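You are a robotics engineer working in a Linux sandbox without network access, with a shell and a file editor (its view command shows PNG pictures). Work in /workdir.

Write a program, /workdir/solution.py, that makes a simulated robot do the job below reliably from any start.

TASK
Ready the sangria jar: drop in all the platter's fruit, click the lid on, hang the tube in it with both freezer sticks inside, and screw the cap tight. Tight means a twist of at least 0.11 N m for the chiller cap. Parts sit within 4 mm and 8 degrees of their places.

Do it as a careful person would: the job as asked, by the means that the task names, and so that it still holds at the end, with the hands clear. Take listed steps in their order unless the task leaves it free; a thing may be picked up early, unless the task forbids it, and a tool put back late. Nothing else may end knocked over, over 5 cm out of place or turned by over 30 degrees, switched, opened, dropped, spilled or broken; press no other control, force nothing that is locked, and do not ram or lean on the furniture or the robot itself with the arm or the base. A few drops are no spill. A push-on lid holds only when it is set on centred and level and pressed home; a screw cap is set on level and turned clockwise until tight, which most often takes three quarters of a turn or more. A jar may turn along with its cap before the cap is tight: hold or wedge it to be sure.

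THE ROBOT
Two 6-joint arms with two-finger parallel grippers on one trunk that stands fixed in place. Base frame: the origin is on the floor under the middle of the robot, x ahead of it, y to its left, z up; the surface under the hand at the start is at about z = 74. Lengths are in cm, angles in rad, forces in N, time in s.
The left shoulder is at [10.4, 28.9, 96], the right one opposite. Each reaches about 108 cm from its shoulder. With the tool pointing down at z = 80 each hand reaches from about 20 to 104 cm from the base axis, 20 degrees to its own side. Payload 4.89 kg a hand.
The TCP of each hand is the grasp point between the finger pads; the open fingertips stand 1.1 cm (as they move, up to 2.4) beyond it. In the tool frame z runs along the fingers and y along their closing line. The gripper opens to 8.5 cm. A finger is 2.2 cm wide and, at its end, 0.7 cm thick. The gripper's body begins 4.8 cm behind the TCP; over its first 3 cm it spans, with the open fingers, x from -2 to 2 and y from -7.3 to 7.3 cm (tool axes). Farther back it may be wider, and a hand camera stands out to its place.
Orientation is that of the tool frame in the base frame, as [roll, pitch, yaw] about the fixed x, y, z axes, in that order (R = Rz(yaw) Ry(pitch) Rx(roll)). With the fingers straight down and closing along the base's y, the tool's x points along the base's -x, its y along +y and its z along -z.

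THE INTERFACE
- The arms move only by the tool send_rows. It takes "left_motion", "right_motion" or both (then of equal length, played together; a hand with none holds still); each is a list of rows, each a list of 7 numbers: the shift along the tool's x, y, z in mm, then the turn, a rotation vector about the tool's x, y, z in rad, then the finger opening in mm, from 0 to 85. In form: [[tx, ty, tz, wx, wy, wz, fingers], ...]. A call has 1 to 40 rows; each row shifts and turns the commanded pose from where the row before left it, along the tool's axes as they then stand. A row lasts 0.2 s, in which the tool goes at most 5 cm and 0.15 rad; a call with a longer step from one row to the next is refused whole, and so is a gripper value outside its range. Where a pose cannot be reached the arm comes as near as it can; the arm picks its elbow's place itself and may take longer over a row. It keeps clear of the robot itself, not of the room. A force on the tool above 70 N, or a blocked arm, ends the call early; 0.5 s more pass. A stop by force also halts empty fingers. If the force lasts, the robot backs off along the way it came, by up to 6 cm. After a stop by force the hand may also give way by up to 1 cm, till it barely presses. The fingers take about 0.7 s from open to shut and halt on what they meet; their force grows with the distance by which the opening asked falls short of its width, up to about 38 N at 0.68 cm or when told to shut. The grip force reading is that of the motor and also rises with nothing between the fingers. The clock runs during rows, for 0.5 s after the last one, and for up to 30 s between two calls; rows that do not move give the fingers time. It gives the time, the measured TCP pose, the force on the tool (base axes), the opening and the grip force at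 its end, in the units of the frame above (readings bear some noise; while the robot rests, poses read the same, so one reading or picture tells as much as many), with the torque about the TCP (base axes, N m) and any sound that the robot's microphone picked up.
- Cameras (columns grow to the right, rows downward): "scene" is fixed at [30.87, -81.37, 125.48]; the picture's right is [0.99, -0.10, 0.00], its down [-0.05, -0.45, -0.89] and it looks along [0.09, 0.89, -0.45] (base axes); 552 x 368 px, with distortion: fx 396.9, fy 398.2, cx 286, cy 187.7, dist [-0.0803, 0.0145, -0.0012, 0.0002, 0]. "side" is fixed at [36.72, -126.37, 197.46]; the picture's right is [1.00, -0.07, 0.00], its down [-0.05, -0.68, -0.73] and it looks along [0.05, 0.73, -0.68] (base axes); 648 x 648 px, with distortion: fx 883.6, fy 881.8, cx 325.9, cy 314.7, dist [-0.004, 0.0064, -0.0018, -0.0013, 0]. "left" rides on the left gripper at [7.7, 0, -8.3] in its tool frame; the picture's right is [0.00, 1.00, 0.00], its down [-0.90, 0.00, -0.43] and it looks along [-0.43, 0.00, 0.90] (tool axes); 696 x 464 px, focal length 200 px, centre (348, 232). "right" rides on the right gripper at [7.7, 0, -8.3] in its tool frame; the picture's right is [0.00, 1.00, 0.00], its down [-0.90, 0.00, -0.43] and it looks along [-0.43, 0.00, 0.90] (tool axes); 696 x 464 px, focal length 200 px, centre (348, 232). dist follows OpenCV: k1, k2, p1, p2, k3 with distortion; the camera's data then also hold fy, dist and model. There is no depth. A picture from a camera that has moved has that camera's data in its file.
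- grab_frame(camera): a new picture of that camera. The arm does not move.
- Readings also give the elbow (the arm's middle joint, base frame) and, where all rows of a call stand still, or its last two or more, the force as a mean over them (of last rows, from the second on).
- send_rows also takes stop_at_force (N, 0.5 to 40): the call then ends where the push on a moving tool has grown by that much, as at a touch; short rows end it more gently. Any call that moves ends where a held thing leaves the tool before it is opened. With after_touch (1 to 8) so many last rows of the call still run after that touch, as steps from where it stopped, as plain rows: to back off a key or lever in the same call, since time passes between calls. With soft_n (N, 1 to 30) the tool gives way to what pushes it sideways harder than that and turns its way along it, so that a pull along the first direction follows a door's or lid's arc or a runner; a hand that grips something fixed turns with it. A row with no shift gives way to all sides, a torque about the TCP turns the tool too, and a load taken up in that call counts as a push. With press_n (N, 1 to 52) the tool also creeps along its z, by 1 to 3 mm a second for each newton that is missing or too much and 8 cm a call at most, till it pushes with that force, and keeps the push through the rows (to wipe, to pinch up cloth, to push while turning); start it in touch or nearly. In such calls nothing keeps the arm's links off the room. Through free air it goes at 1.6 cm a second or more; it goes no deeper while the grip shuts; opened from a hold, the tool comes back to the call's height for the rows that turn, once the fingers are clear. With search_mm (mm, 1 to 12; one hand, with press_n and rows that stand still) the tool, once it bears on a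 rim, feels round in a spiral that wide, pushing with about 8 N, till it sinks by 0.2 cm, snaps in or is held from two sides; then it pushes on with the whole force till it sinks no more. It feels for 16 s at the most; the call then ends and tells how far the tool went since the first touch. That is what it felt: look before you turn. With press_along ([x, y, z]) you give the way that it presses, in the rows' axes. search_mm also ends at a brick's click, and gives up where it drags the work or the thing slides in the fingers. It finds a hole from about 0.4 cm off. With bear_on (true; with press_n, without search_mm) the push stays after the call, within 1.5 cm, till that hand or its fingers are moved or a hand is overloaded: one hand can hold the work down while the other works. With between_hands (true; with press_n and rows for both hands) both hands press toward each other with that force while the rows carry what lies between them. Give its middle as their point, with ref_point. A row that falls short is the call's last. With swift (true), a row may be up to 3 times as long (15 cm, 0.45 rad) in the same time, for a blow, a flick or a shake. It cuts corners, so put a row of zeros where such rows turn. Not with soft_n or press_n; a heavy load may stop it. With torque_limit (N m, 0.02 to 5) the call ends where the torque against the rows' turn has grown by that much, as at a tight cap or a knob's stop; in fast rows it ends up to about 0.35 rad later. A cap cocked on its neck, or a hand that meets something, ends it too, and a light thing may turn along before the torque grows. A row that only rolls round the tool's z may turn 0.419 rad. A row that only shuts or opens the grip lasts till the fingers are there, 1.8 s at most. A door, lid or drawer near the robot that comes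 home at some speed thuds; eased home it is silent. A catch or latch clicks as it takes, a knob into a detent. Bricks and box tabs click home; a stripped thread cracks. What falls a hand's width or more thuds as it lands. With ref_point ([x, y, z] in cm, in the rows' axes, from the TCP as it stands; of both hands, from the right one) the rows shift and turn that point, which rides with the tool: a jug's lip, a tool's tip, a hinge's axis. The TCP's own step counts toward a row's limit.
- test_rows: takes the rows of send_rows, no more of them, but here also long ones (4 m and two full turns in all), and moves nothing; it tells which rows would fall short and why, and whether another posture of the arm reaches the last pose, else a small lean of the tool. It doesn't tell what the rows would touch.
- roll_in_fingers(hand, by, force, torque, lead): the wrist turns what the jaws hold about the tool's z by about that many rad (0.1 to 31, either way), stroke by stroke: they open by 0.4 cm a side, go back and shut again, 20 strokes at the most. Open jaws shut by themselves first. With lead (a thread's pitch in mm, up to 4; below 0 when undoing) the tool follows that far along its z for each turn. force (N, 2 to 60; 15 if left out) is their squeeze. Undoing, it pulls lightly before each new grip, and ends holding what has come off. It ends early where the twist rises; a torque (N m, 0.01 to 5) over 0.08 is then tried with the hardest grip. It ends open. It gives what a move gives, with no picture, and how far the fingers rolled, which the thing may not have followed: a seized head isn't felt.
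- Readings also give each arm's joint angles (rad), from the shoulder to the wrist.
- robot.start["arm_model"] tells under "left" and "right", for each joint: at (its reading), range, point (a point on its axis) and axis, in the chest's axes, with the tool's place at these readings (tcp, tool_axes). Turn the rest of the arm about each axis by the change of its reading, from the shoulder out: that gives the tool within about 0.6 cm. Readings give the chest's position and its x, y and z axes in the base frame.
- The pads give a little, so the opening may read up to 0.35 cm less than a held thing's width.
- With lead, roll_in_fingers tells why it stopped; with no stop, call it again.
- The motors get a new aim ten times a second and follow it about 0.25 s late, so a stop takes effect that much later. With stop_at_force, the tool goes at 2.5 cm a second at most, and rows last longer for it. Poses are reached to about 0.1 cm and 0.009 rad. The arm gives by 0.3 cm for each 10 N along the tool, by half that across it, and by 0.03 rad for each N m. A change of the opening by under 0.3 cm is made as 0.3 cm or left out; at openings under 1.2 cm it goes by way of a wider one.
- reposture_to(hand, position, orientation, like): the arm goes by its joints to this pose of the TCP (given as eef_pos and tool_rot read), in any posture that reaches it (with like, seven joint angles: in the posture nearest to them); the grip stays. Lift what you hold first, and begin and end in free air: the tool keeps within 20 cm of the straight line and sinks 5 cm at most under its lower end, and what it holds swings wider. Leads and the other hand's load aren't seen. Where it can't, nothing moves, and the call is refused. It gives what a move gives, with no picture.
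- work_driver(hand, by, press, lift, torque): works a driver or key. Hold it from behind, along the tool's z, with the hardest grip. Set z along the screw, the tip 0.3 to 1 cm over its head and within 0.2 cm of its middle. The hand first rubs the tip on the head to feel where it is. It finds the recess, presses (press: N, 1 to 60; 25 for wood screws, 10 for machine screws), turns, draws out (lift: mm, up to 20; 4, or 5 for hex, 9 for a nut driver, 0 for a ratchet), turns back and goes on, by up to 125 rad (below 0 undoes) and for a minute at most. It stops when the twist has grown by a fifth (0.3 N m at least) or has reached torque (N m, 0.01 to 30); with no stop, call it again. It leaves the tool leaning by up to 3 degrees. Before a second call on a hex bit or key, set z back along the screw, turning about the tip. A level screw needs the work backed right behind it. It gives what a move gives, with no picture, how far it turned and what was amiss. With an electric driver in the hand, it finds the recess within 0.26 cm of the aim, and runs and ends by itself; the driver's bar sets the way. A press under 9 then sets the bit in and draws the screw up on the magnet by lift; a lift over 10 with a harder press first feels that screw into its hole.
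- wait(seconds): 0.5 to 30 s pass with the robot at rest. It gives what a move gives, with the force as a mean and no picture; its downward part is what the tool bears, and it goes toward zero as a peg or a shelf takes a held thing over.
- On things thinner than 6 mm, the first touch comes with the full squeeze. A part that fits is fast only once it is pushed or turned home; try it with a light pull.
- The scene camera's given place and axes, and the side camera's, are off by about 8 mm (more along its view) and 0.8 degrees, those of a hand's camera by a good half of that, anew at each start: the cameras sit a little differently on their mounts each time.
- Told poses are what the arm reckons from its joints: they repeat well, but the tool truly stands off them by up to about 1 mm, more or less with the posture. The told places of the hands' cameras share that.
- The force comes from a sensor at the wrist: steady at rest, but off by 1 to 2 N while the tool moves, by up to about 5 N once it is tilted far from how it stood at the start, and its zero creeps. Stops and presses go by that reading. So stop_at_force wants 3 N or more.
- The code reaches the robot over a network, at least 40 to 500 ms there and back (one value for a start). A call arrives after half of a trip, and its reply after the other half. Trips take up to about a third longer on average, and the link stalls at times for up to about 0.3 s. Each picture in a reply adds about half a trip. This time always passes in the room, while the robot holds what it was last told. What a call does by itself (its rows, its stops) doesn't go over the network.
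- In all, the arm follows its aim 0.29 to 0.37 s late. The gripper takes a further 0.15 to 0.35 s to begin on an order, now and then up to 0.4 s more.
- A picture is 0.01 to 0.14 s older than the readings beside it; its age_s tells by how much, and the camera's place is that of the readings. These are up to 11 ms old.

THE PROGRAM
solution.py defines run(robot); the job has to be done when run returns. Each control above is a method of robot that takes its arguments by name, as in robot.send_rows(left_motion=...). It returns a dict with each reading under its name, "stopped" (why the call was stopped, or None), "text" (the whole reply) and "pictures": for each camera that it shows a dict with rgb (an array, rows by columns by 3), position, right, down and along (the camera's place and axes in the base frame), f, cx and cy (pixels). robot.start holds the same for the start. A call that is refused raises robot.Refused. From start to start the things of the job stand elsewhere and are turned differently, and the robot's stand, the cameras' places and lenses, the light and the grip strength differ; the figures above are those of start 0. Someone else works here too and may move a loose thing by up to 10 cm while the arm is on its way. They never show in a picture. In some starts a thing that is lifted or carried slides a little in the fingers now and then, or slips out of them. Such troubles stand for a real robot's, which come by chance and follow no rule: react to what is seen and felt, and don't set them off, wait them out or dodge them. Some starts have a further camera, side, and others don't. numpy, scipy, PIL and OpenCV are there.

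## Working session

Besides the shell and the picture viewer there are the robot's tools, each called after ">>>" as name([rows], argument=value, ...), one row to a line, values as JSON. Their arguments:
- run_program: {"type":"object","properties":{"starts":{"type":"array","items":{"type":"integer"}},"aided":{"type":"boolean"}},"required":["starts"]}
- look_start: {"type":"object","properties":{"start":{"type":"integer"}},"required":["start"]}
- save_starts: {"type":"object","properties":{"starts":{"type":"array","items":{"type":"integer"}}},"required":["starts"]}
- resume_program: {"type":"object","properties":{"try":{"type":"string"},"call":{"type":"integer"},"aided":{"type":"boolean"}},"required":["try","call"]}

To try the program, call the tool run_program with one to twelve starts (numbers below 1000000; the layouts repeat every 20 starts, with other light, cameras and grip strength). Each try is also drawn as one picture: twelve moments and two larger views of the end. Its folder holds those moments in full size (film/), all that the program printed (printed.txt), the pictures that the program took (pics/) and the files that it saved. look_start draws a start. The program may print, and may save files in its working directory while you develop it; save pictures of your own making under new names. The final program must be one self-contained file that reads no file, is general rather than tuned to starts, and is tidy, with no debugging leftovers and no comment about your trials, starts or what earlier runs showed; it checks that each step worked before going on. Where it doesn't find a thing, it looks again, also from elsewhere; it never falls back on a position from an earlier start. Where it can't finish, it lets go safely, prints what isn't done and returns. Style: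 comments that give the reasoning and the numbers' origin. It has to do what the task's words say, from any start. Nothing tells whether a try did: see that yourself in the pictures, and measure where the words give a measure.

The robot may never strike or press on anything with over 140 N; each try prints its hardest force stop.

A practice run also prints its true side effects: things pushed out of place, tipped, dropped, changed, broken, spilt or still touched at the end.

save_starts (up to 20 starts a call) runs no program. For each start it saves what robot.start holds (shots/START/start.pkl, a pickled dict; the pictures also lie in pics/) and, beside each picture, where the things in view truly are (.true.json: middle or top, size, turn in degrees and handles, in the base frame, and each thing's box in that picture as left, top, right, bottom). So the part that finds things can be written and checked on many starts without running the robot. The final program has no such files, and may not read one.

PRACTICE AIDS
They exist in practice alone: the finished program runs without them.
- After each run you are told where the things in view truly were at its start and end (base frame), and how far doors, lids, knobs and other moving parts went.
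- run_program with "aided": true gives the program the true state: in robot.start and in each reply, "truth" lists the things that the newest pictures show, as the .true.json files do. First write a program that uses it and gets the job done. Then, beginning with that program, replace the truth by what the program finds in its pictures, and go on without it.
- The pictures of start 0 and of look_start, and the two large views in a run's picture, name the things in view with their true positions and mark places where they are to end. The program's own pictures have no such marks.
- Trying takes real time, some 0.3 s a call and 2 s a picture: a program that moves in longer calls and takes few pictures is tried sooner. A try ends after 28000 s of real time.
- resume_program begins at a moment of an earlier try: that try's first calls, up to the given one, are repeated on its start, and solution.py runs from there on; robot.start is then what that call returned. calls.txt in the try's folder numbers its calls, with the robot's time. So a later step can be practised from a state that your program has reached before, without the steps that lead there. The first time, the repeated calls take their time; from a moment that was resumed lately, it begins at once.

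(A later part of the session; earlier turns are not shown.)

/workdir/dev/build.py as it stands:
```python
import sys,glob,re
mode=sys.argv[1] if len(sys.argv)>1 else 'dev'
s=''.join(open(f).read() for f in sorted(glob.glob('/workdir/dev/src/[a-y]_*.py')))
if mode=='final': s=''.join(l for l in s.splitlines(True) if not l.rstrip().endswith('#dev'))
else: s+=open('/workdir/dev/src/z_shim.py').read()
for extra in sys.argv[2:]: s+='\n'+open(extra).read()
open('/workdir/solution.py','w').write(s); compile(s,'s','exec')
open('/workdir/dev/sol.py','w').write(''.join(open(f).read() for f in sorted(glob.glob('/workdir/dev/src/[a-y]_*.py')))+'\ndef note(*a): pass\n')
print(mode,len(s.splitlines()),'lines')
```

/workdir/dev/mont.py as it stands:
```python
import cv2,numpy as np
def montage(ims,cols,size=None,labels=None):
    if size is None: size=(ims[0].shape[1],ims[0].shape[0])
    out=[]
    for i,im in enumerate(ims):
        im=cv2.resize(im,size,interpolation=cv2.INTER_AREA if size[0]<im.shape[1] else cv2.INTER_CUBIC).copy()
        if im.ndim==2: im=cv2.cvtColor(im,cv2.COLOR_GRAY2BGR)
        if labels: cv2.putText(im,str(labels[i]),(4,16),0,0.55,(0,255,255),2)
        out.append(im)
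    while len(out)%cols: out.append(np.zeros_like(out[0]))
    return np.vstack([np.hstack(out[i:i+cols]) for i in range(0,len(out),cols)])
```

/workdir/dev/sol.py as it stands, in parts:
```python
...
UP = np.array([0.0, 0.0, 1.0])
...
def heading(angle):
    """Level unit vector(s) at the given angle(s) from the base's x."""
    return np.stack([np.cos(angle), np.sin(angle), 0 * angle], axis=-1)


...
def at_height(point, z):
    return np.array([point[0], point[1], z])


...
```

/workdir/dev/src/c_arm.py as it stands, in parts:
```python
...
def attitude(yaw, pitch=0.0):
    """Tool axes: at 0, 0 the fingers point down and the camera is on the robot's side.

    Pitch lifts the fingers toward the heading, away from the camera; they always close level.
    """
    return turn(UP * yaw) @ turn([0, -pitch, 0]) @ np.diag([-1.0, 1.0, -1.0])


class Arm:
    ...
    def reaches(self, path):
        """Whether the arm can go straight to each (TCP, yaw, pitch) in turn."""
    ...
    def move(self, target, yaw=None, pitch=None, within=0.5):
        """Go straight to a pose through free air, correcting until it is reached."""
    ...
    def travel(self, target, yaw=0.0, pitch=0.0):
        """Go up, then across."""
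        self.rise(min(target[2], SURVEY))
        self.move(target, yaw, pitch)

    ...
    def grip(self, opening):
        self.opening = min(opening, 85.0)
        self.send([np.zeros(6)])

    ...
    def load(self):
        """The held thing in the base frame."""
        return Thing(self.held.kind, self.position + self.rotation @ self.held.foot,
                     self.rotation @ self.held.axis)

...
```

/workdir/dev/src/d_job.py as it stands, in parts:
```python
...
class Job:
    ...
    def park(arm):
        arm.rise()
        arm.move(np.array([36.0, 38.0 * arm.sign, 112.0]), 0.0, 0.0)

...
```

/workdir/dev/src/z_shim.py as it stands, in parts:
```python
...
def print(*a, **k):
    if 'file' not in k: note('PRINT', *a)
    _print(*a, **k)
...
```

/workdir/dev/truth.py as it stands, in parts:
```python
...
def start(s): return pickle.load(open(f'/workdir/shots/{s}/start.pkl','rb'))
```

```bash
cd /workdir; cat dev/data.py | head -40; ls shots | head -30; python - <<'E'
import json,glob
for s in range(20):
    T={}
    for f in glob.glob(f'/workdir/shots/{s}/pics/*.true.json'):
        d=json.load(open(f))
        d=d['things'] if isinstance(d,dict) and 'things' in d else d
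        for t in d: T[t['name']]=t
    if s==0: print(list(T.values())[0]); print(list(T))
E
```

```text
import pickle,glob,numpy as np
from scipy.spatial.transform import Rotation
from sol import *
from mont import montage
np.set_printoptions(precision=2,suppress=True,linewidth=170)
def cams(): return {h:(np.zeros(6),np.ones(3,'f4')) for h in('left','right')}
def views(d,pat,C,sl=slice(None)):
    out=[]
    for f in sorted(glob.glob(f'/workdir/runs/{d}/snap_{pat}.pkl'))[sl]:
        r=pickle.load(open(f,'rb')); h=list(r['pictures'])[0]; st=r['state']
        v=View(r['pictures'][h],np.array(st[h+'_eef_pos']),Rotation.from_euler('xyz',st[h+'_tool_rot']).as_matrix(),*C[h]); v.hand=h; v.truth=r.get('truth'); v.raw=r['pictures'][h]['rgb']; v.tag=f.split('snap_')[1][:-4]; v.state=st; out.append(v)
    return out
def show(v,g=110): return np.clip(v.rgb*g,0,255).astype('u1')[...,::-1].copy()
import re
def cal(d):
    L=[l for l in open(f'/workdir/runs/{d}/log.txt') if ' calibrated [' in l]
    C=cams()
    for h,l in zip(('right','left'),(L[0],L[-1])):
        a=re.findall(r'\[([^]]*)\]',l); C[h][0][:]=np.r_[np.array(a[0].split(),float),np.radians(np.array(a[1].split(),float))]
    return C
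0
1
10
11
12
13
14
15
16
17
18
19
2
3
4
5
6
7
8
9
{'name': 'sangria jar', 'centre': [31.9, 1.7, 83.0], 'size': [13.1, 13.1, 18.0], 'yaw': 153.0, 'tilt': 0, 'foot_top_z': [74.0, 92.0], 'box': [0, 0, 92, 70]}
['sangria jar', 'orange chunk', 'apple chunk', 'small strawberry', 'chiller tube', 'freezer stick', 'jar lid', 'chiller cap', 'leaflet', 'fruit platter']
```

View /workdir/start0/pics/000_side.png

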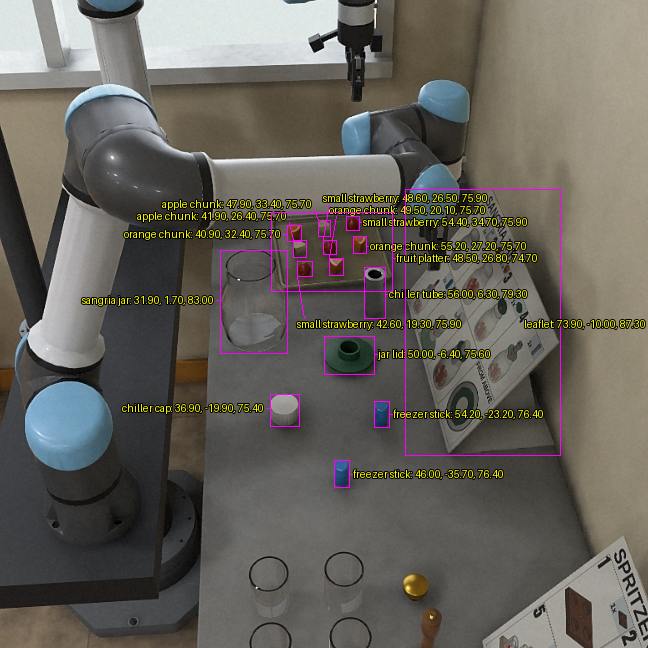

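```bash
cd /workdir; python - <<'E'
import json,glob
for s in range(20):
    T={}
    for f in glob.glob(f'/workdir/shots/{s}/pics/*.true.json'):
        d=json.load(open(f))
        d=d['things'] if isinstance(d,dict) and 'things' in d else d
        for t in d: T[t['name']]=t
    l=T.get('leaflet',{})
    print(s,T['sangria jar']['centre'][:2],l.get('centre'),l.get('size'),l.get('yaw'),l.get('foot_top_z'),[(n,t['centre'],t['foot_top_z']) for n,t in T.items() if n not in ['sangria jar', 'orange chunk', 'apple chunk', 'small strawberry', 'chiller tube', 'freezer stick', 'jar lid', 'chiller cap', 'leaflet', 'fruit platter']])
E
cat dev/x_scan.py; tail -25 runs/028_start24/log.txt | cut -c1-220
```

```text
0 [31.9, 1.7] [73.9, -10.0, 87.3] [42.0, 19.3, 26.5] -88.0 [74.0, 100.5] []
1 [58.3, -6.3] [83.5, 8.2, 87.3] [42.0, 19.3, 26.5] -91.0 [74.0, 100.5] []
2 [38.0, 1.0] [73.7, -3.7, 87.3] [42.0, 19.3, 26.5] -93.0 [74.0, 100.5] []
3 [49.8, -0.6] [73.1, 0.6, 87.3] [42.0, 19.3, 26.5] -86.0 [74.0, 100.5] []
4 [55.1, -7.1] [79.3, -12.7, 87.3] [42.0, 19.3, 26.5] -89.0 [74.0, 100.5] []
5 [46.3, 6.4] [74.3, -5.4, 87.3] [42.0, 19.3, 26.5] -89.0 [74.0, 100.5] []
6 [50.3, -4.3] [78.9, -9.0, 87.3] [42.0, 19.3, 26.5] -90.0 [74.0, 100.5] []
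7 [55.2, 5.7] [83.6, -11.0, 87.3] [42.0, 19.3, 26.5] -91.0 [74.0, 100.5] []
8 [57.3, 5.1] [78.9, -4.0, 87.3] [42.0, 19.3, 26.5] -90.0 [74.0, 100.5] []
9 [40.2, -13.2] [82.5, -18.2, 87.3] [42.0, 19.3, 26.5] -95.0 [74.0, 100.5] [('spritzer glass', [54.5, -57.5, 78.2], [74.0, 82.5])]
10 [49.8, -4.8] [78.2, -10.7, 87.3] [42.0, 19.3, 26.5] -93.0 [74.0, 100.5] []
11 [72.4, 0.4] None None None None [('spritzer glass', [58.5, -52.5, 78.2], [74.0, 82.5])]
12 [43.3, 1.8] [72.7, -14.9, 87.3] [42.0, 19.3, 26.5] -94.0 [74.0, 100.5] []
13 [54.1, 0.6] [77.4, -8.2, 87.3] [42.0, 19.3, 26.5] -92.0 [74.0, 100.5] []
14 [49.3, 13.3] [72.7, -6.0, 87.3] [42.0, 19.3, 26.5] -89.0 [74.0, 100.5] []
15 [44.2, -5.2] [71.2, -18.5, 87.3] [42.0, 19.3, 26.5] -82.0 [74.0, 100.5] []
16 [52.9, 1.1] [74.6, -6.6, 87.3] [42.0, 19.3, 26.5] -89.0 [74.0, 100.5] []
17 [39.3, 9.9] [73.2, 9.3, 87.3] [42.0, 19.3, 26.5] -89.0 [74.0, 100.5] []
18 [50.8, 3.8] [73.9, -10.4, 87.3] [42.0, 19.3, 26.5] -90.0 [74.0, 100.5] []
19 [51.3, 4.7] [72.3, -0.6, 87.3] [42.0, 19.3, 26.5] -90.0 [74.0, 100.5] []
def _run(robot):
    job = Job(robot); job.park(job.left); job.park(job.right)
    arm, h = job.right, job.left
    for jx, jy in ((27, 0), (32, 12), (32, -14), (40, 18), (45, -20), (55, 0), (60, 20), (72, 0), (72, -16)):
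        jar = np.array([jx, jy, 74.])
        try: arm.travel(at_height(jar, 104), -1.2 + np.pi); arm.move(at_height(jar, 97))
        except Trouble as e: print(jx, jy, e); continue
        out = []
        for pitch in (1.0, 1.2):
            s = ''
            for yaw in np.arange(-2.0, -0.3, 0.2):
                R = attitude(yaw, pitch); tip = R @ [1.1, 0, 2.4]
                tcp = at_height(jar - 4.35 * heading(yaw), 92.4) - tip
                s += '#' if h.reaches([(tcp - 8 * heading(yaw) + 4 * UP, yaw, pitch), (tcp + 1.5 * UP, yaw, pitch), (tcp - .5 * UP, yaw, pitch)]) else '.'
            out.append(s)
        print(jx, jy, out)
1512   > #853 persist.screw_cap.stroke r [55.25, -6.6, 97.22] [-3.14, -0.002, 1.565] w 5.27 27.00 F [-0.9, 1.4, 2.2] M -0.17  STOP stopped in row 40 (right hand): the torque grew by the amount asked; the commanded pose i
1512 stroke 1 stopped in row 40 (right hand): the torque grew by the amount asked; the commanded pose is now the measured one [55.25 -6.6  97.22] -1.97 -0.17 2.20
1514   > #854 run.persist.screw_cap r [55.26, -6.6, 97.21] [-3.14, -0.002, 1.562] w 5.27 27.60 F [-3.3, -0.2, 16.6] M 0.11  
1516   > #855 run.persist.screw_cap r [55.25, -6.59, 97.21] [3.142, -0.002, 1.548] w 5.27 27.30 F [-2.4, -0.2, 14.1] M 0.11  
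1517   > #856 run.persist.screw_cap r [55.25, -6.59, 97.2] [3.138, -0.002, 1.536] w 5.27 27.30 F [-2.4, -0.1, 14.3] M 0.14  
1519   > #857 run.persist.screw_cap r [55.27, -6.59, 97.18] [-3.14, 0.0, 1.515] w 5.27 27.70 F [-2.4, -0.5, 14.1] M 0.14  
1520   > #858 run.persist.screw_cap r [55.26, -6.59, 97.17] [3.14, -0.002, 1.501] w 5.27 27.70 F [-2.6, -0.7, 16.0] M 0.12  
1522   > #859 run.persist.screw_cap r [55.26, -6.59, 97.16] [3.138, -0.003, 1.488] w 5.27 27.00 F [-2.2, -0.2, 14.0] M 0.11  
1524   > #860 run.persist.screw_cap r [55.26, -6.59, 97.13] [3.14, -0.002, 1.472] w 5.27 27.20 F [-2.1, -0.5, 13.9] M 0.14  
1525   > #861 run.persist.screw_cap r [55.26, -6.58, 97.13] [3.139, -0.004, 1.459] w 5.24 27.20 F [-2.1, -0.1, 14.4] M 0.13  
1527   > #862 run.persist.screw_cap r [55.28, -6.56, 97.1] [3.138, -0.002, 1.441] w 5.24 26.90 F [-1.8, 0.1, 14.0] M 0.14  
1528   > #863 run.persist.screw_cap r [55.29, -6.56, 97.08] [-3.142, 0.0, 1.428] w 5.24 26.60 F [-3.1, 0.4, 14.3] M 0.12  
1530   > #864 run.persist.screw_cap r [55.29, -6.55, 97.06] [3.14, 0.0, 1.414] w 5.24 26.90 F [-3.5, -0.2, 17.4] M 0.10  
1532   > #865 run.persist.screw_cap r [55.3, -6.56, 97.05] [3.14, -0.005, 1.394] w 5.24 26.40 F [-2.4, 0.1, 14.5] M 0.12  
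1532 twist 0.12 [55.3  -6.56 97.05] 14.50
1533   > #866 screw_cap.release.grip r [55.28, -6.56, 97.05] [3.14, -0.005, 1.393] w 6.77 0.00 F [-0.6, 1.5, 1.1] M -0.01  
1535   > #867 travel.rise.move r [55.27, -6.56, 101.32] [-3.139, 0.003, 1.393] w 6.77 0.10 F [-0.1, 1.2, 0.5] M -0.02  
1536   > #868 travel.rise.move r [55.28, -6.57, 102.05] [-3.136, -0.009, 1.393] w 6.77 0.10 F [-0.5, 1.4, 0.0] M -0.03  
1538   > #869 inspect_jar.travel.move r [60.07, -11.71, 101.98] [3.136, -0.002, 2.332] w 6.77 0.10 F [-0.8, 1.4, 1.3] M -0.01  
1539   > pic 150 inspect_jar
1539    locate lid 1.00 1.00 [55.26 -6.6  91.2 ]
1539 PRINT trying again: the cap is not tight
1541   > #872 let_go.release.grip r [60.07, -11.72, 101.98] [3.136, -0.002, 2.33] w 8.35 0.10 F [-0.8, 1.2, 1.1] M -0.02  
1544   > #873 run.park.move r [36.09, -37.95, 112.12] [-3.138, 0.002, -3.138] w 8.35 0.00 F [-0.6, 1.2, 0.6] M -0.01  
1544 PRINT not done: tightening the cap
```

```bash
cd /workdir; ls shots/14/pics shots/11/pics; cat dev/mont.py; python - <<'E'
import cv2,glob,numpy as np
ims=[]
for s in (0,11,14,17,9,7):
    f=glob.glob(f'/workdir/shots/{s}/pics/*scene.png')[0]
    ims.append(cv2.imread(f))
cv2.imwrite('/workdir/dev/m_scene.png',np.vstack([np.hstack(ims[:3]),np.hstack(ims[3:])]))
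E
```

```text
shots/11/pics:
000_left.json
000_left.png
000_left.true.json
000_right.json
000_right.png
000_right.true.json
000_scene.json
000_scene.png
000_scene.true.json
000_side.json
000_side.png
000_side.true.json

shots/14/pics:
000_left.json
000_left.png
000_left.true.json
000_right.json
000_right.png
000_right.true.json
000_scene.json
000_scene.png
000_scene.true.json
000_side.json
000_side.png
000_side.true.json
import cv2,numpy as np
def montage(ims,cols,size=None,labels=None):
    if size is None: size=(ims[0].shape[1],ims[0].shape[0])
    out=[]
    for i,im in enumerate(ims):
        im=cv2.resize(im,size,interpolation=cv2.INTER_AREA if size[0]<im.shape[1] else cv2.INTER_CUBIC).copy()
        if im.ndim==2: im=cv2.cvtColor(im,cv2.COLOR_GRAY2BGR)
        if labels: cv2.putText(im,str(labels[i]),(4,16),0,0.55,(0,255,255),2)
        out.append(im)
    while len(out)%cols: out.append(np.zeros_like(out[0]))
    return np.vstack([np.hstack(out[i:i+cols]) for i in range(0,len(out),cols)])
```

View /workdir/dev/m_scene.png

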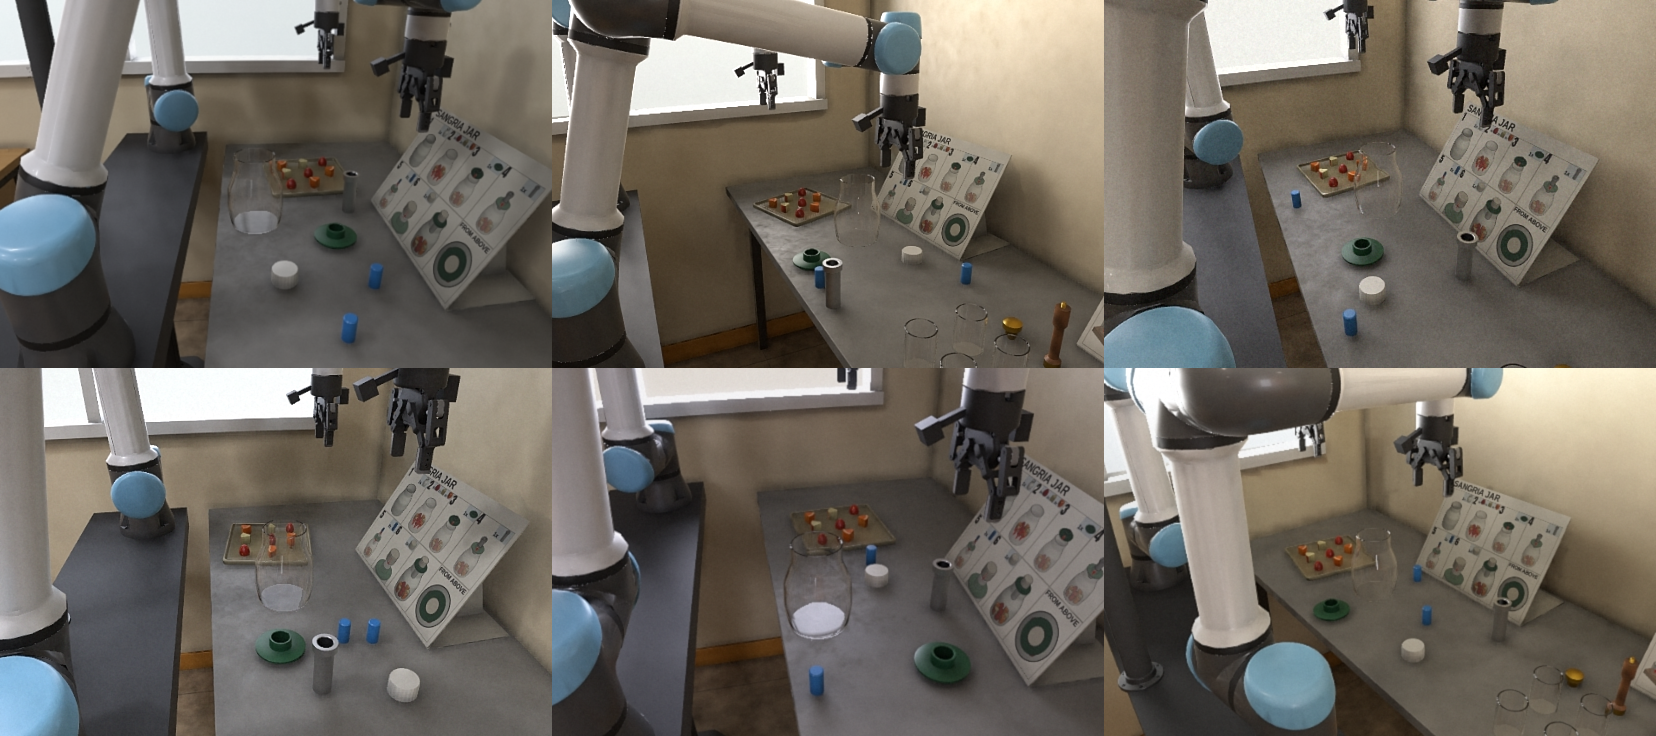

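```bash
cd /workdir; python - <<'E'
import json,glob,numpy as np,cv2
def ray(s,u,v,z,cam='scene'):
    d=json.load(open(f'/workdir/shots/{s}/pics/000_{cam}.json'))
    K=np.array([[d.get('fx',d.get('f')),0,d['cx']],[0,d['fy'],d['cy']],[0,0,1]])
    x,y=cv2.undistortPoints(np.array([[[u,v]]],float),K,np.array(d['dist'],float))[0,0]
    r=x*np.array(d['right'])+y*np.array(d['down'])+np.array(d['along']); p=np.array(d['position'])
    return (p+r*(z-p[2])/r[2]).round(1)
print(json.load(open('/workdir/shots/0/pics/000_scene.json')).keys())
for s,pts,sk in ((0,[(224,146),(388,143)],(195,296)),(11,[(728-552,186)],(700-552,360)),(14,[(155,152),(296,132)],(150,297)),(17,[(210,140),(378,134)],(200,300)),(9,[(208,125),(380,112)],(190,300)),(7,[(136,185),(265,158)],(160,315))):
    print(s,[ray(s,u,v,74) for u,v in pts],'floor',ray(s,*sk,0))
E
```

```text
dict_keys(['position', 'right', 'down', 'along', 'f', 'cx', 'cy', 'fy', 'dist', 'model', 'age_s'])
0 [array([22.6, 56.5, 74. ]), array([83.5, 53.4, 74. ])] floor [ 3.8 61.3 -0. ]
11 [array([47.6, 58.6, 74. ])] floor [29.3 58.1  0. ]
14 [array([23.6, 67.5, 74. ]), array([79.9, 64.4, 74. ])] floor [ 9.  73.5  0. ]
17 [array([24. , 68.8, 74. ]), array([84.1, 63.5, 74. ])] floor [12.9 69.   0. ]
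9 [array([36.1, 61.7, 74. ]), array([98.1, 59.7, 74. ])] floor [21.8 58.4  0. ]
7 [array([35.7, 55.8, 74. ]), array([84.5, 47.6, 74. ])] floor [43.2 73.8  0. ]
```

```bash
cd /workdir; python - <<'E'
import pickle,numpy as np
np.set_printoptions(precision=2,suppress=True)
for s in (0,7,14):
    d=pickle.load(open(f'/workdir/shots/{s}/start.pkl','rb'))
    for h in ('left','right'):
        m=d['arm_model'][h]
        print(s,h,d[h+'_eef_pos'],d[h+'_joint angles'],d[h+'_elbow'])
        if s==0:
            for p,a,r,at in zip(m['point'],m['axis'],m['range'],m['at']): print('   ',np.array(p)+d['chest position'],np.array(a),r,at)
print([pickle.load(open(f'/workdir/shots/{s}/start.pkl','rb'))['left_eef_pos'][:2] for s in range(20)])
E
```

```text
0 left [55.03, 44.1, 105.29] [-0.321, -0.023, 0.0, 1.824, 1.801, 1.571, -0.321] [5.3, 40.99, 138.49]
    [ 5.99 42.01 96.01] [ 0.  0. -1.] [-2.96706, 2.96706] -0.32044
    [10.34 28.91 96.01] [-0.31  0.95  0.  ] [-1.65806, 1.95477] -0.02234
    [10.34 28.91 96.01] [0. 0. 0.] [0.0, 0.0] 0.0
    [  5.31  41.05 138.5 ] [-0.31  0.95  0.  ] [0.03491, 2.86234] 1.82439
    [ 41.53  53.06 129.51] [ 0.31 -0.95  0.  ] [-1.15192, 4.76475] 1.8017
    [ 45.53  41.01 129.51] [ 0.95  0.31 -0.  ] [-2.96706, 2.96706] 1.57045
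    [ 55.01  44.15 119.5 ] [0. 0. 1.] [-3.05433, 3.05433] -0.32166
0 right [62.87, -9.54, 103.43] [0.312, 0.379, 0.0, 1.393, 1.772, 1.571, 0.312] [20.69, -36.5, 135.51]
    [  5.99 -41.99  96.01] [0. 0. 1.] [-2.96706, 2.96706] 0.31259
    [  1.75 -28.86  96.01] [-0.31  0.95  0.  ] [-1.65806, 1.95477] 0.37856
    [  1.75 -28.86  96.01] [0. 0. 0.] [0.0, 0.0] 0.0
    [ 20.72 -36.49 135.5 ] [-0.31  0.95  0.  ] [0.03491, 2.86234] 1.39365
    [ 57.27 -24.68 127.66] [ 0.31 -0.95  0.  ] [-1.15192, 4.76475] 1.77151
    [ 53.36 -12.6  127.66] [-0.95 -0.31  0.  ] [-2.96706, 2.96706] 1.56992
    [ 62.87  -9.52 117.65] [-0.  0. -1.] [-3.05433, 3.05433] 0.31259
7 left [53.58, 34.92, 109.76] [-0.136, -0.066, 0.0, 1.749, 1.684, 1.569, -0.136] [3.4, 40.9, 138.41]
7 right [52.5, -19.64, 112.69] [0.183, 0.016, 0.0, 1.597, 1.611, 1.566, 0.192] [6.48, -41.19, 138.51]
14 left [56.79, 46.97, 111.8] [-0.365, 0.002, 0.0, 1.632, 1.635, 1.571, -0.365] [6.4, 41.38, 138.51]
14 right [59.37, -10.72, 106.93] [0.311, 0.278, 0.0, 1.44, 1.716, 1.569, 0.311] [16.93, -37.8, 136.89]
[[55.03, 44.1], [55.21, 41.11], [63.93, 30.15], [50.01, 25.32], [58.09, 36.64], [55.3, 34.9], [56.31, 21.8], [53.58, 34.92], [49.15, 26.98], [53.08, 17.81], [70.05, 32.27], [56.53, 29.88], [51.87, 21.27], [56.08, 23.76], [56.79, 46.97], [53.59, 16.47], [66.71, 39.0], [53.42, 34.46], [50.06, 37.96], [56.6, 47.34]]
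```

```bash
cd /workdir/dev; cat > x_scan.py <<'E'
def _run(robot):
    job = Job(robot); job.park(job.left); job.park(job.right)
    arm, h = job.left, job.right
    arm.grip(52); h.grip(0)
    for jx, jy in ((25, 0), (32, 12), (32, -14), (30, -22), (40, 22), (45, -22), (55, 0), (60, 20), (64, -14), (72, 0), (80, 0)):
        jar = np.array([jx, jy, 74.])
        try: arm.travel(at_height(jar, 104), -1.34); arm.move(at_height(jar, 97))
        except Trouble as e: print(jx, jy, e); continue
        out = []
        for pitch in (0.9, 1.0):
            s = ''
            for yaw in np.arange(0.8, 2.3, 0.2):
                R = attitude(yaw, pitch); tip = R @ [1.1, 0, 2.4]
                tcp = at_height(jar - 4.45 * heading(yaw), 92.4) - tip
                start = tcp + 1.5 * UP - 6 * R[:, 2]
                s += '#' if h.reaches([(start, yaw, pitch), (tcp + 1.5 * UP, yaw, pitch), (tcp - .5 * UP, yaw, pitch)]) else '.'
            out.append(s)
        print(jx, jy, out)
E
python build.py dev x_scan.py
```

```text
dev 1330 lines
```

>>> run_program(starts=[11], aided=true)

```text
start 11: the program ran to its end; ended at 81 s after 212 calls; force stops 0; side effects: none; picture: runs/031_start11/film.png
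truly, at the start (base frame, cm): sangria jar middle [72.4, 0.4, 83.0], turned -113.0 degrees; orange chunk middle [57.7, 33.5, 75.7], turned -114.0 degrees; orange chunk middle [69.2, 23.9, 75.7], turned 128.0 degrees; orange chunk middle [72.8, 32.3, 75.7], turned -103.0 degrees; apple chunk middle [60.2, 28.0, 75.7], turned 104.0 degrees; apple chunk middle [64.1, 36.3, 75.7], turned 87.0 degrees; small strawberry middle [62.7, 21.3, 75.9], turned -144.0 degrees; small strawberry middle [66.6, 29.8, 75.9], turned -73.0 degrees; small strawberry middle [70.1, 39.3, 75.9], turned 65.0 degrees; chiller tube middle [52.5, -27.7, 79.3], turned -156.0 degrees; freezer stick middle [53.0, -19.1, 76.4], turned -2.0 degrees; freezer stick middle [85.0, -32.3, 76.4], turned 95.0 degrees; jar lid middle [55.4, -7.6, 75.6], turned 37.0 degrees; chiller cap middle [79.6, -17.3, 75.4], turned 104.0 degrees; spritzer glass middle [69.5, -52.5, 78.2], turned -90.0 degrees; spritzer glass middle [58.5, -52.5, 78.2], turned -90.0 degrees
truly, at the end (base frame, cm): sangria jar middle [72.4, 0.4, 83.0], turned -113.0 degrees; orange chunk middle [57.7, 33.5, 75.7], turned -114.0 degrees; orange chunk middle [69.2, 23.9, 75.7], turned 128.0 degrees; orange chunk middle [72.8, 32.3, 75.7], turned -103.0 degrees; apple chunk middle [60.2, 28.0, 75.7], turned 104.0 degrees; apple chunk middle [64.1, 36.3, 75.7], turned 87.0 degrees; small strawberry middle [62.7, 21.3, 75.9], turned -144.0 degrees; small strawberry middle [66.6, 29.8, 75.9], turned -73.0 degrees; small strawberry middle [70.1, 39.3, 75.9], turned 65.0 degrees; chiller tube middle [52.5, -27.7, 79.3], turned -156.0 degrees; freezer stick middle [53.0, -19.1, 76.4], turned -2.0 degrees; freezer stick middle [85.0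, -32.3, 76.4], turned 95.0 degrees; jar lid middle [55.4, -7.6, 75.6], turned 37.0 degrees; chiller cap middle [79.6, -17.3, 75.4], turned 104.0 degrees; leaflet middle [98.2, -1.7, 87.3], turned -86.0 degrees; fruit platter middle [66.5, 30.1, 74.7], turned -71.0 degrees
25 0 ['....####', '....####']
32 12 ['########', '########']
32 -14 ['....####', '.....###']
30 -22 ['.....###', '.....###']
40 22 ['########', '########']
45 -22 ['.#######', '..######']
55 0 ['########', '########']
60 20 ['########', '########']
64 -14 ['########', '########']
72 0 ['########', '########']
80 0 ['#######.', '#######.']
```

```bash
cd /workdir; for d in runs/028_start*; do echo $d; grep " stroke " $d/log.txt | head -6 | sed 's/stopped in row \([0-9]*\).*measured one/STOP\1/' | cut -c1-100; grep " twist " $d/log.txt | head -2; done
```

```text
runs/028_start24
671 stroke 1 None [55.11 -7.1  97.  ] -2.00 0.01 9.20
692 stroke 1 None [55.1  -7.13 96.73] -1.99 0.02 10.70
713 stroke 1 None [55.1  -7.05 96.51] -2.01 0.02 8.90
728 stroke 1 STOP9 [55.12 -7.12 96.46] 1.30 -0.11 -0.70
801 stroke 1 STOP2 [55.1  -7.02 97.32] 1.98 -0.12 -0.20
823 stroke -1 None [55.13 -7.08 97.63] 1.99 -0.06 12.00
748 twist 0.15 [55.14 -7.1  96.45] 12.60
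859 twist 0.14 [55.11 -6.98 97.4 ] 15.40
runs/028_start25
660 stroke 1 None [46.26  6.35 97.06] -1.99 0.05 10.90
680 stroke 1 None [46.29  6.37 96.85] -2.00 0.02 8.90
702 stroke 1 None [46.29  6.4  96.62] -2.00 0.03 9.40
718 stroke 1 STOP9 [46.26  6.42 96.61] 1.30 -0.14 -0.30
791 stroke 1 STOP2 [46.27  6.41 97.3 ] 1.99 -0.15 0.40
811 stroke -1 None [46.33  6.41 97.57] 2.00 -0.03 11.00
737 twist 0.16 [46.27  6.49 96.6 ] 15.40
846 twist 0.18 [46.32  6.46 97.2 ] 15.90
runs/028_start26
716 stroke 1 None [50.21 -4.22 96.99] -2.00 0.03 10.50
739 stroke 1 None [50.21 -4.25 96.74] -1.99 0.04 8.70
760 stroke 1 None [50.22 -4.21 96.54] -2.00 0.03 8.80
776 stroke 1 STOP10 [50.27 -4.21 96.53] 1.26 -0.12 -0.80
857 stroke 1 STOP2 [50.34 -4.23 97.29] 1.98 -0.13 0.90
877 stroke -1 None [50.28 -4.18 97.56] 2.00 -0.03 11.50
797 twist 0.16 [50.28 -4.19 96.51] 15.30
929 twist 0.19 [50.41 -4.23 97.23] 15.40
runs/028_start27
800 stroke 1 None [55.26  5.75 96.99] -1.99 0.01 9.70
824 stroke 1 None [55.26  5.73 96.67] -2.00 0.01 10.10
847 stroke 1 None [55.27  5.71 96.43] -1.99 -0.01 9.10
863 stroke 1 STOP10 [55.26  5.77 96.36] 1.26 -0.26 0.30
955 stroke 1 STOP3 [55.32  5.77 97.36] 1.96 -0.24 0.00
976 stroke -1 None [55.32  5.83 97.53] 2.00 -0.08 10.20
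886 twist 0.14 [55.29  5.74 96.32] 13.80
1017 twist 0.15 [55.3   5.85 97.16] 15.50
runs/028_start28
831 stroke 1 None [57.25  4.98 96.99] -1.99 0.03 9.00
855 stroke 1 None [57.28  5.   96.69] -1.99 0.02 8.10
880 stroke 1 None [57.33  4.99 96.49] -2.00 0.04 10.20
897 stroke 1 STOP9 [57.29  5.04 96.49] 1.28 -0.27 0.30
980 stroke 1 STOP2 [57.31  5.01 97.23] 1.98 -0.11 -0.10
1005 stroke -1 None [57.39  4.97 97.28] 2.00 -0.02 10.00
920 twist 0.18 [57.31  5.03 96.46] 14.60
1037 twist 0.21 [57.38  4.92 96.96] 14.10
runs/028_start29
947 stroke 1 None [ 40.2  -13.23  96.97] -1.99 0.05 10.60
970 stroke 1 None [ 40.21 -13.2   96.68] -1.99 0.05 7.30
993 stroke 1 None [ 40.21 -13.19  96.46] -2.00 0.04 7.10
1009 stroke 1 STOP9 [ 40.24 -13.19  96.44] 1.28 -0.17 1.50
1012 twist 0.21 [ 40.24 -13.18  96.44] 15.00
runs/028_start30
627 stroke 1 None [49.75 -4.9  97.  ] -2.00 0.05 9.20
648 stroke 1 None [49.79 -4.87 96.8 ] -2.01 0.05 8.90
669 stroke 1 None [49.78 -4.84 96.56] -2.00 0.02 8.60
683 stroke 1 STOP9 [49.78 -4.88 96.53] 1.32 -0.20 -0.10
684 twist 0.22 [49.78 -4.88 96.53] 16.00
runs/028_start31
680 stroke 1 None [72.42  0.44 96.98] -2.00 0.03 9.70
701 stroke 1 None [72.42  0.42 96.74] -1.99 0.02 9.30
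723 stroke 1 None [72.44  0.39 96.52] -1.99 0.04 9.10
739 stroke 1 STOP10 [72.43  0.39 96.45] 1.28 -0.09 -0.40
814 stroke 1 STOP2 [72.48  0.44 97.17] 1.98 -0.13 0.10
834 stroke -1 None [72.45  0.49 97.38] 2.00 -0.04 10.40
758 twist 0.18 [72.44  0.4  96.43] 16.20
884 twist 0.14 [72.51  0.58 97.07] 15.40
runs/028_start32
679 stroke 1 None [43.4   1.82 97.04] -1.99 0.05 8.50
700 stroke 1 None [43.4   1.82 96.75] -2.00 0.04 11.70
723 stroke 1 None [43.4   1.84 96.51] -2.00 0.04 8.80
738 stroke 1 STOP10 [43.38  1.87 96.45] 1.21 -0.16 -0.30
748 twist 0.22 [43.39  1.88 96.44] 15.40
runs/028_start33
632 stroke 1 None [54.19  0.66 96.93] -2.00 0.03 8.80
653 stroke 1 None [54.18  0.68 96.68] -2.00 0.03 8.90
674 stroke 1 None [54.16  0.67 96.44] -2.00 0.02 9.50
688 stroke 1 STOP10 [54.17  0.7  96.33] 1.27 -0.12 0.80
690 twist 0.34 [54.17  0.7  96.32] 15.80
runs/028_start34
743 stroke 1 None [49.36 13.26 97.05] -2.00 0.04 10.30
766 stroke 1 None [49.33 13.26 96.75] -2.00 0.01 8.20
788 stroke 1 None [49.37 13.29 96.53] -2.00 -0.01 10.60
805 stroke 1 STOP9 [49.37 13.26 96.47] 1.28 -0.20 2.20
879 stroke 1 STOP2 [49.4  13.27 97.23] 1.98 -0.20 1.10
900 stroke -1 None [49.4  13.29 97.57] 2.00 -0.05 9.60
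826 twist 0.16 [49.37 13.27 96.47] 12.40
937 twist 0.16 [49.5  13.23 97.33] 15.20
runs/028_start35
734 stroke 1 None [44.15 -5.26 97.  ] -2.00 0.02 10.60
757 stroke 1 None [44.14 -5.31 96.76] -2.00 0.02 9.00
780 stroke 1 None [44.16 -5.3  96.53] -2.00 0.01 9.90
796 stroke 1 STOP9 [44.17 -5.28 96.54] 1.29 -0.25 0.60
874 stroke 1 STOP2 [44.12 -5.18 97.29] 1.97 -0.22 -0.90
894 stroke -1 None [44.19 -5.2  97.55] 2.00 -0.06 11.00
816 twist 0.17 [44.17 -5.24 96.52] 14.10
931 twist 0.14 [44.27 -5.09 97.25] 16.60
```

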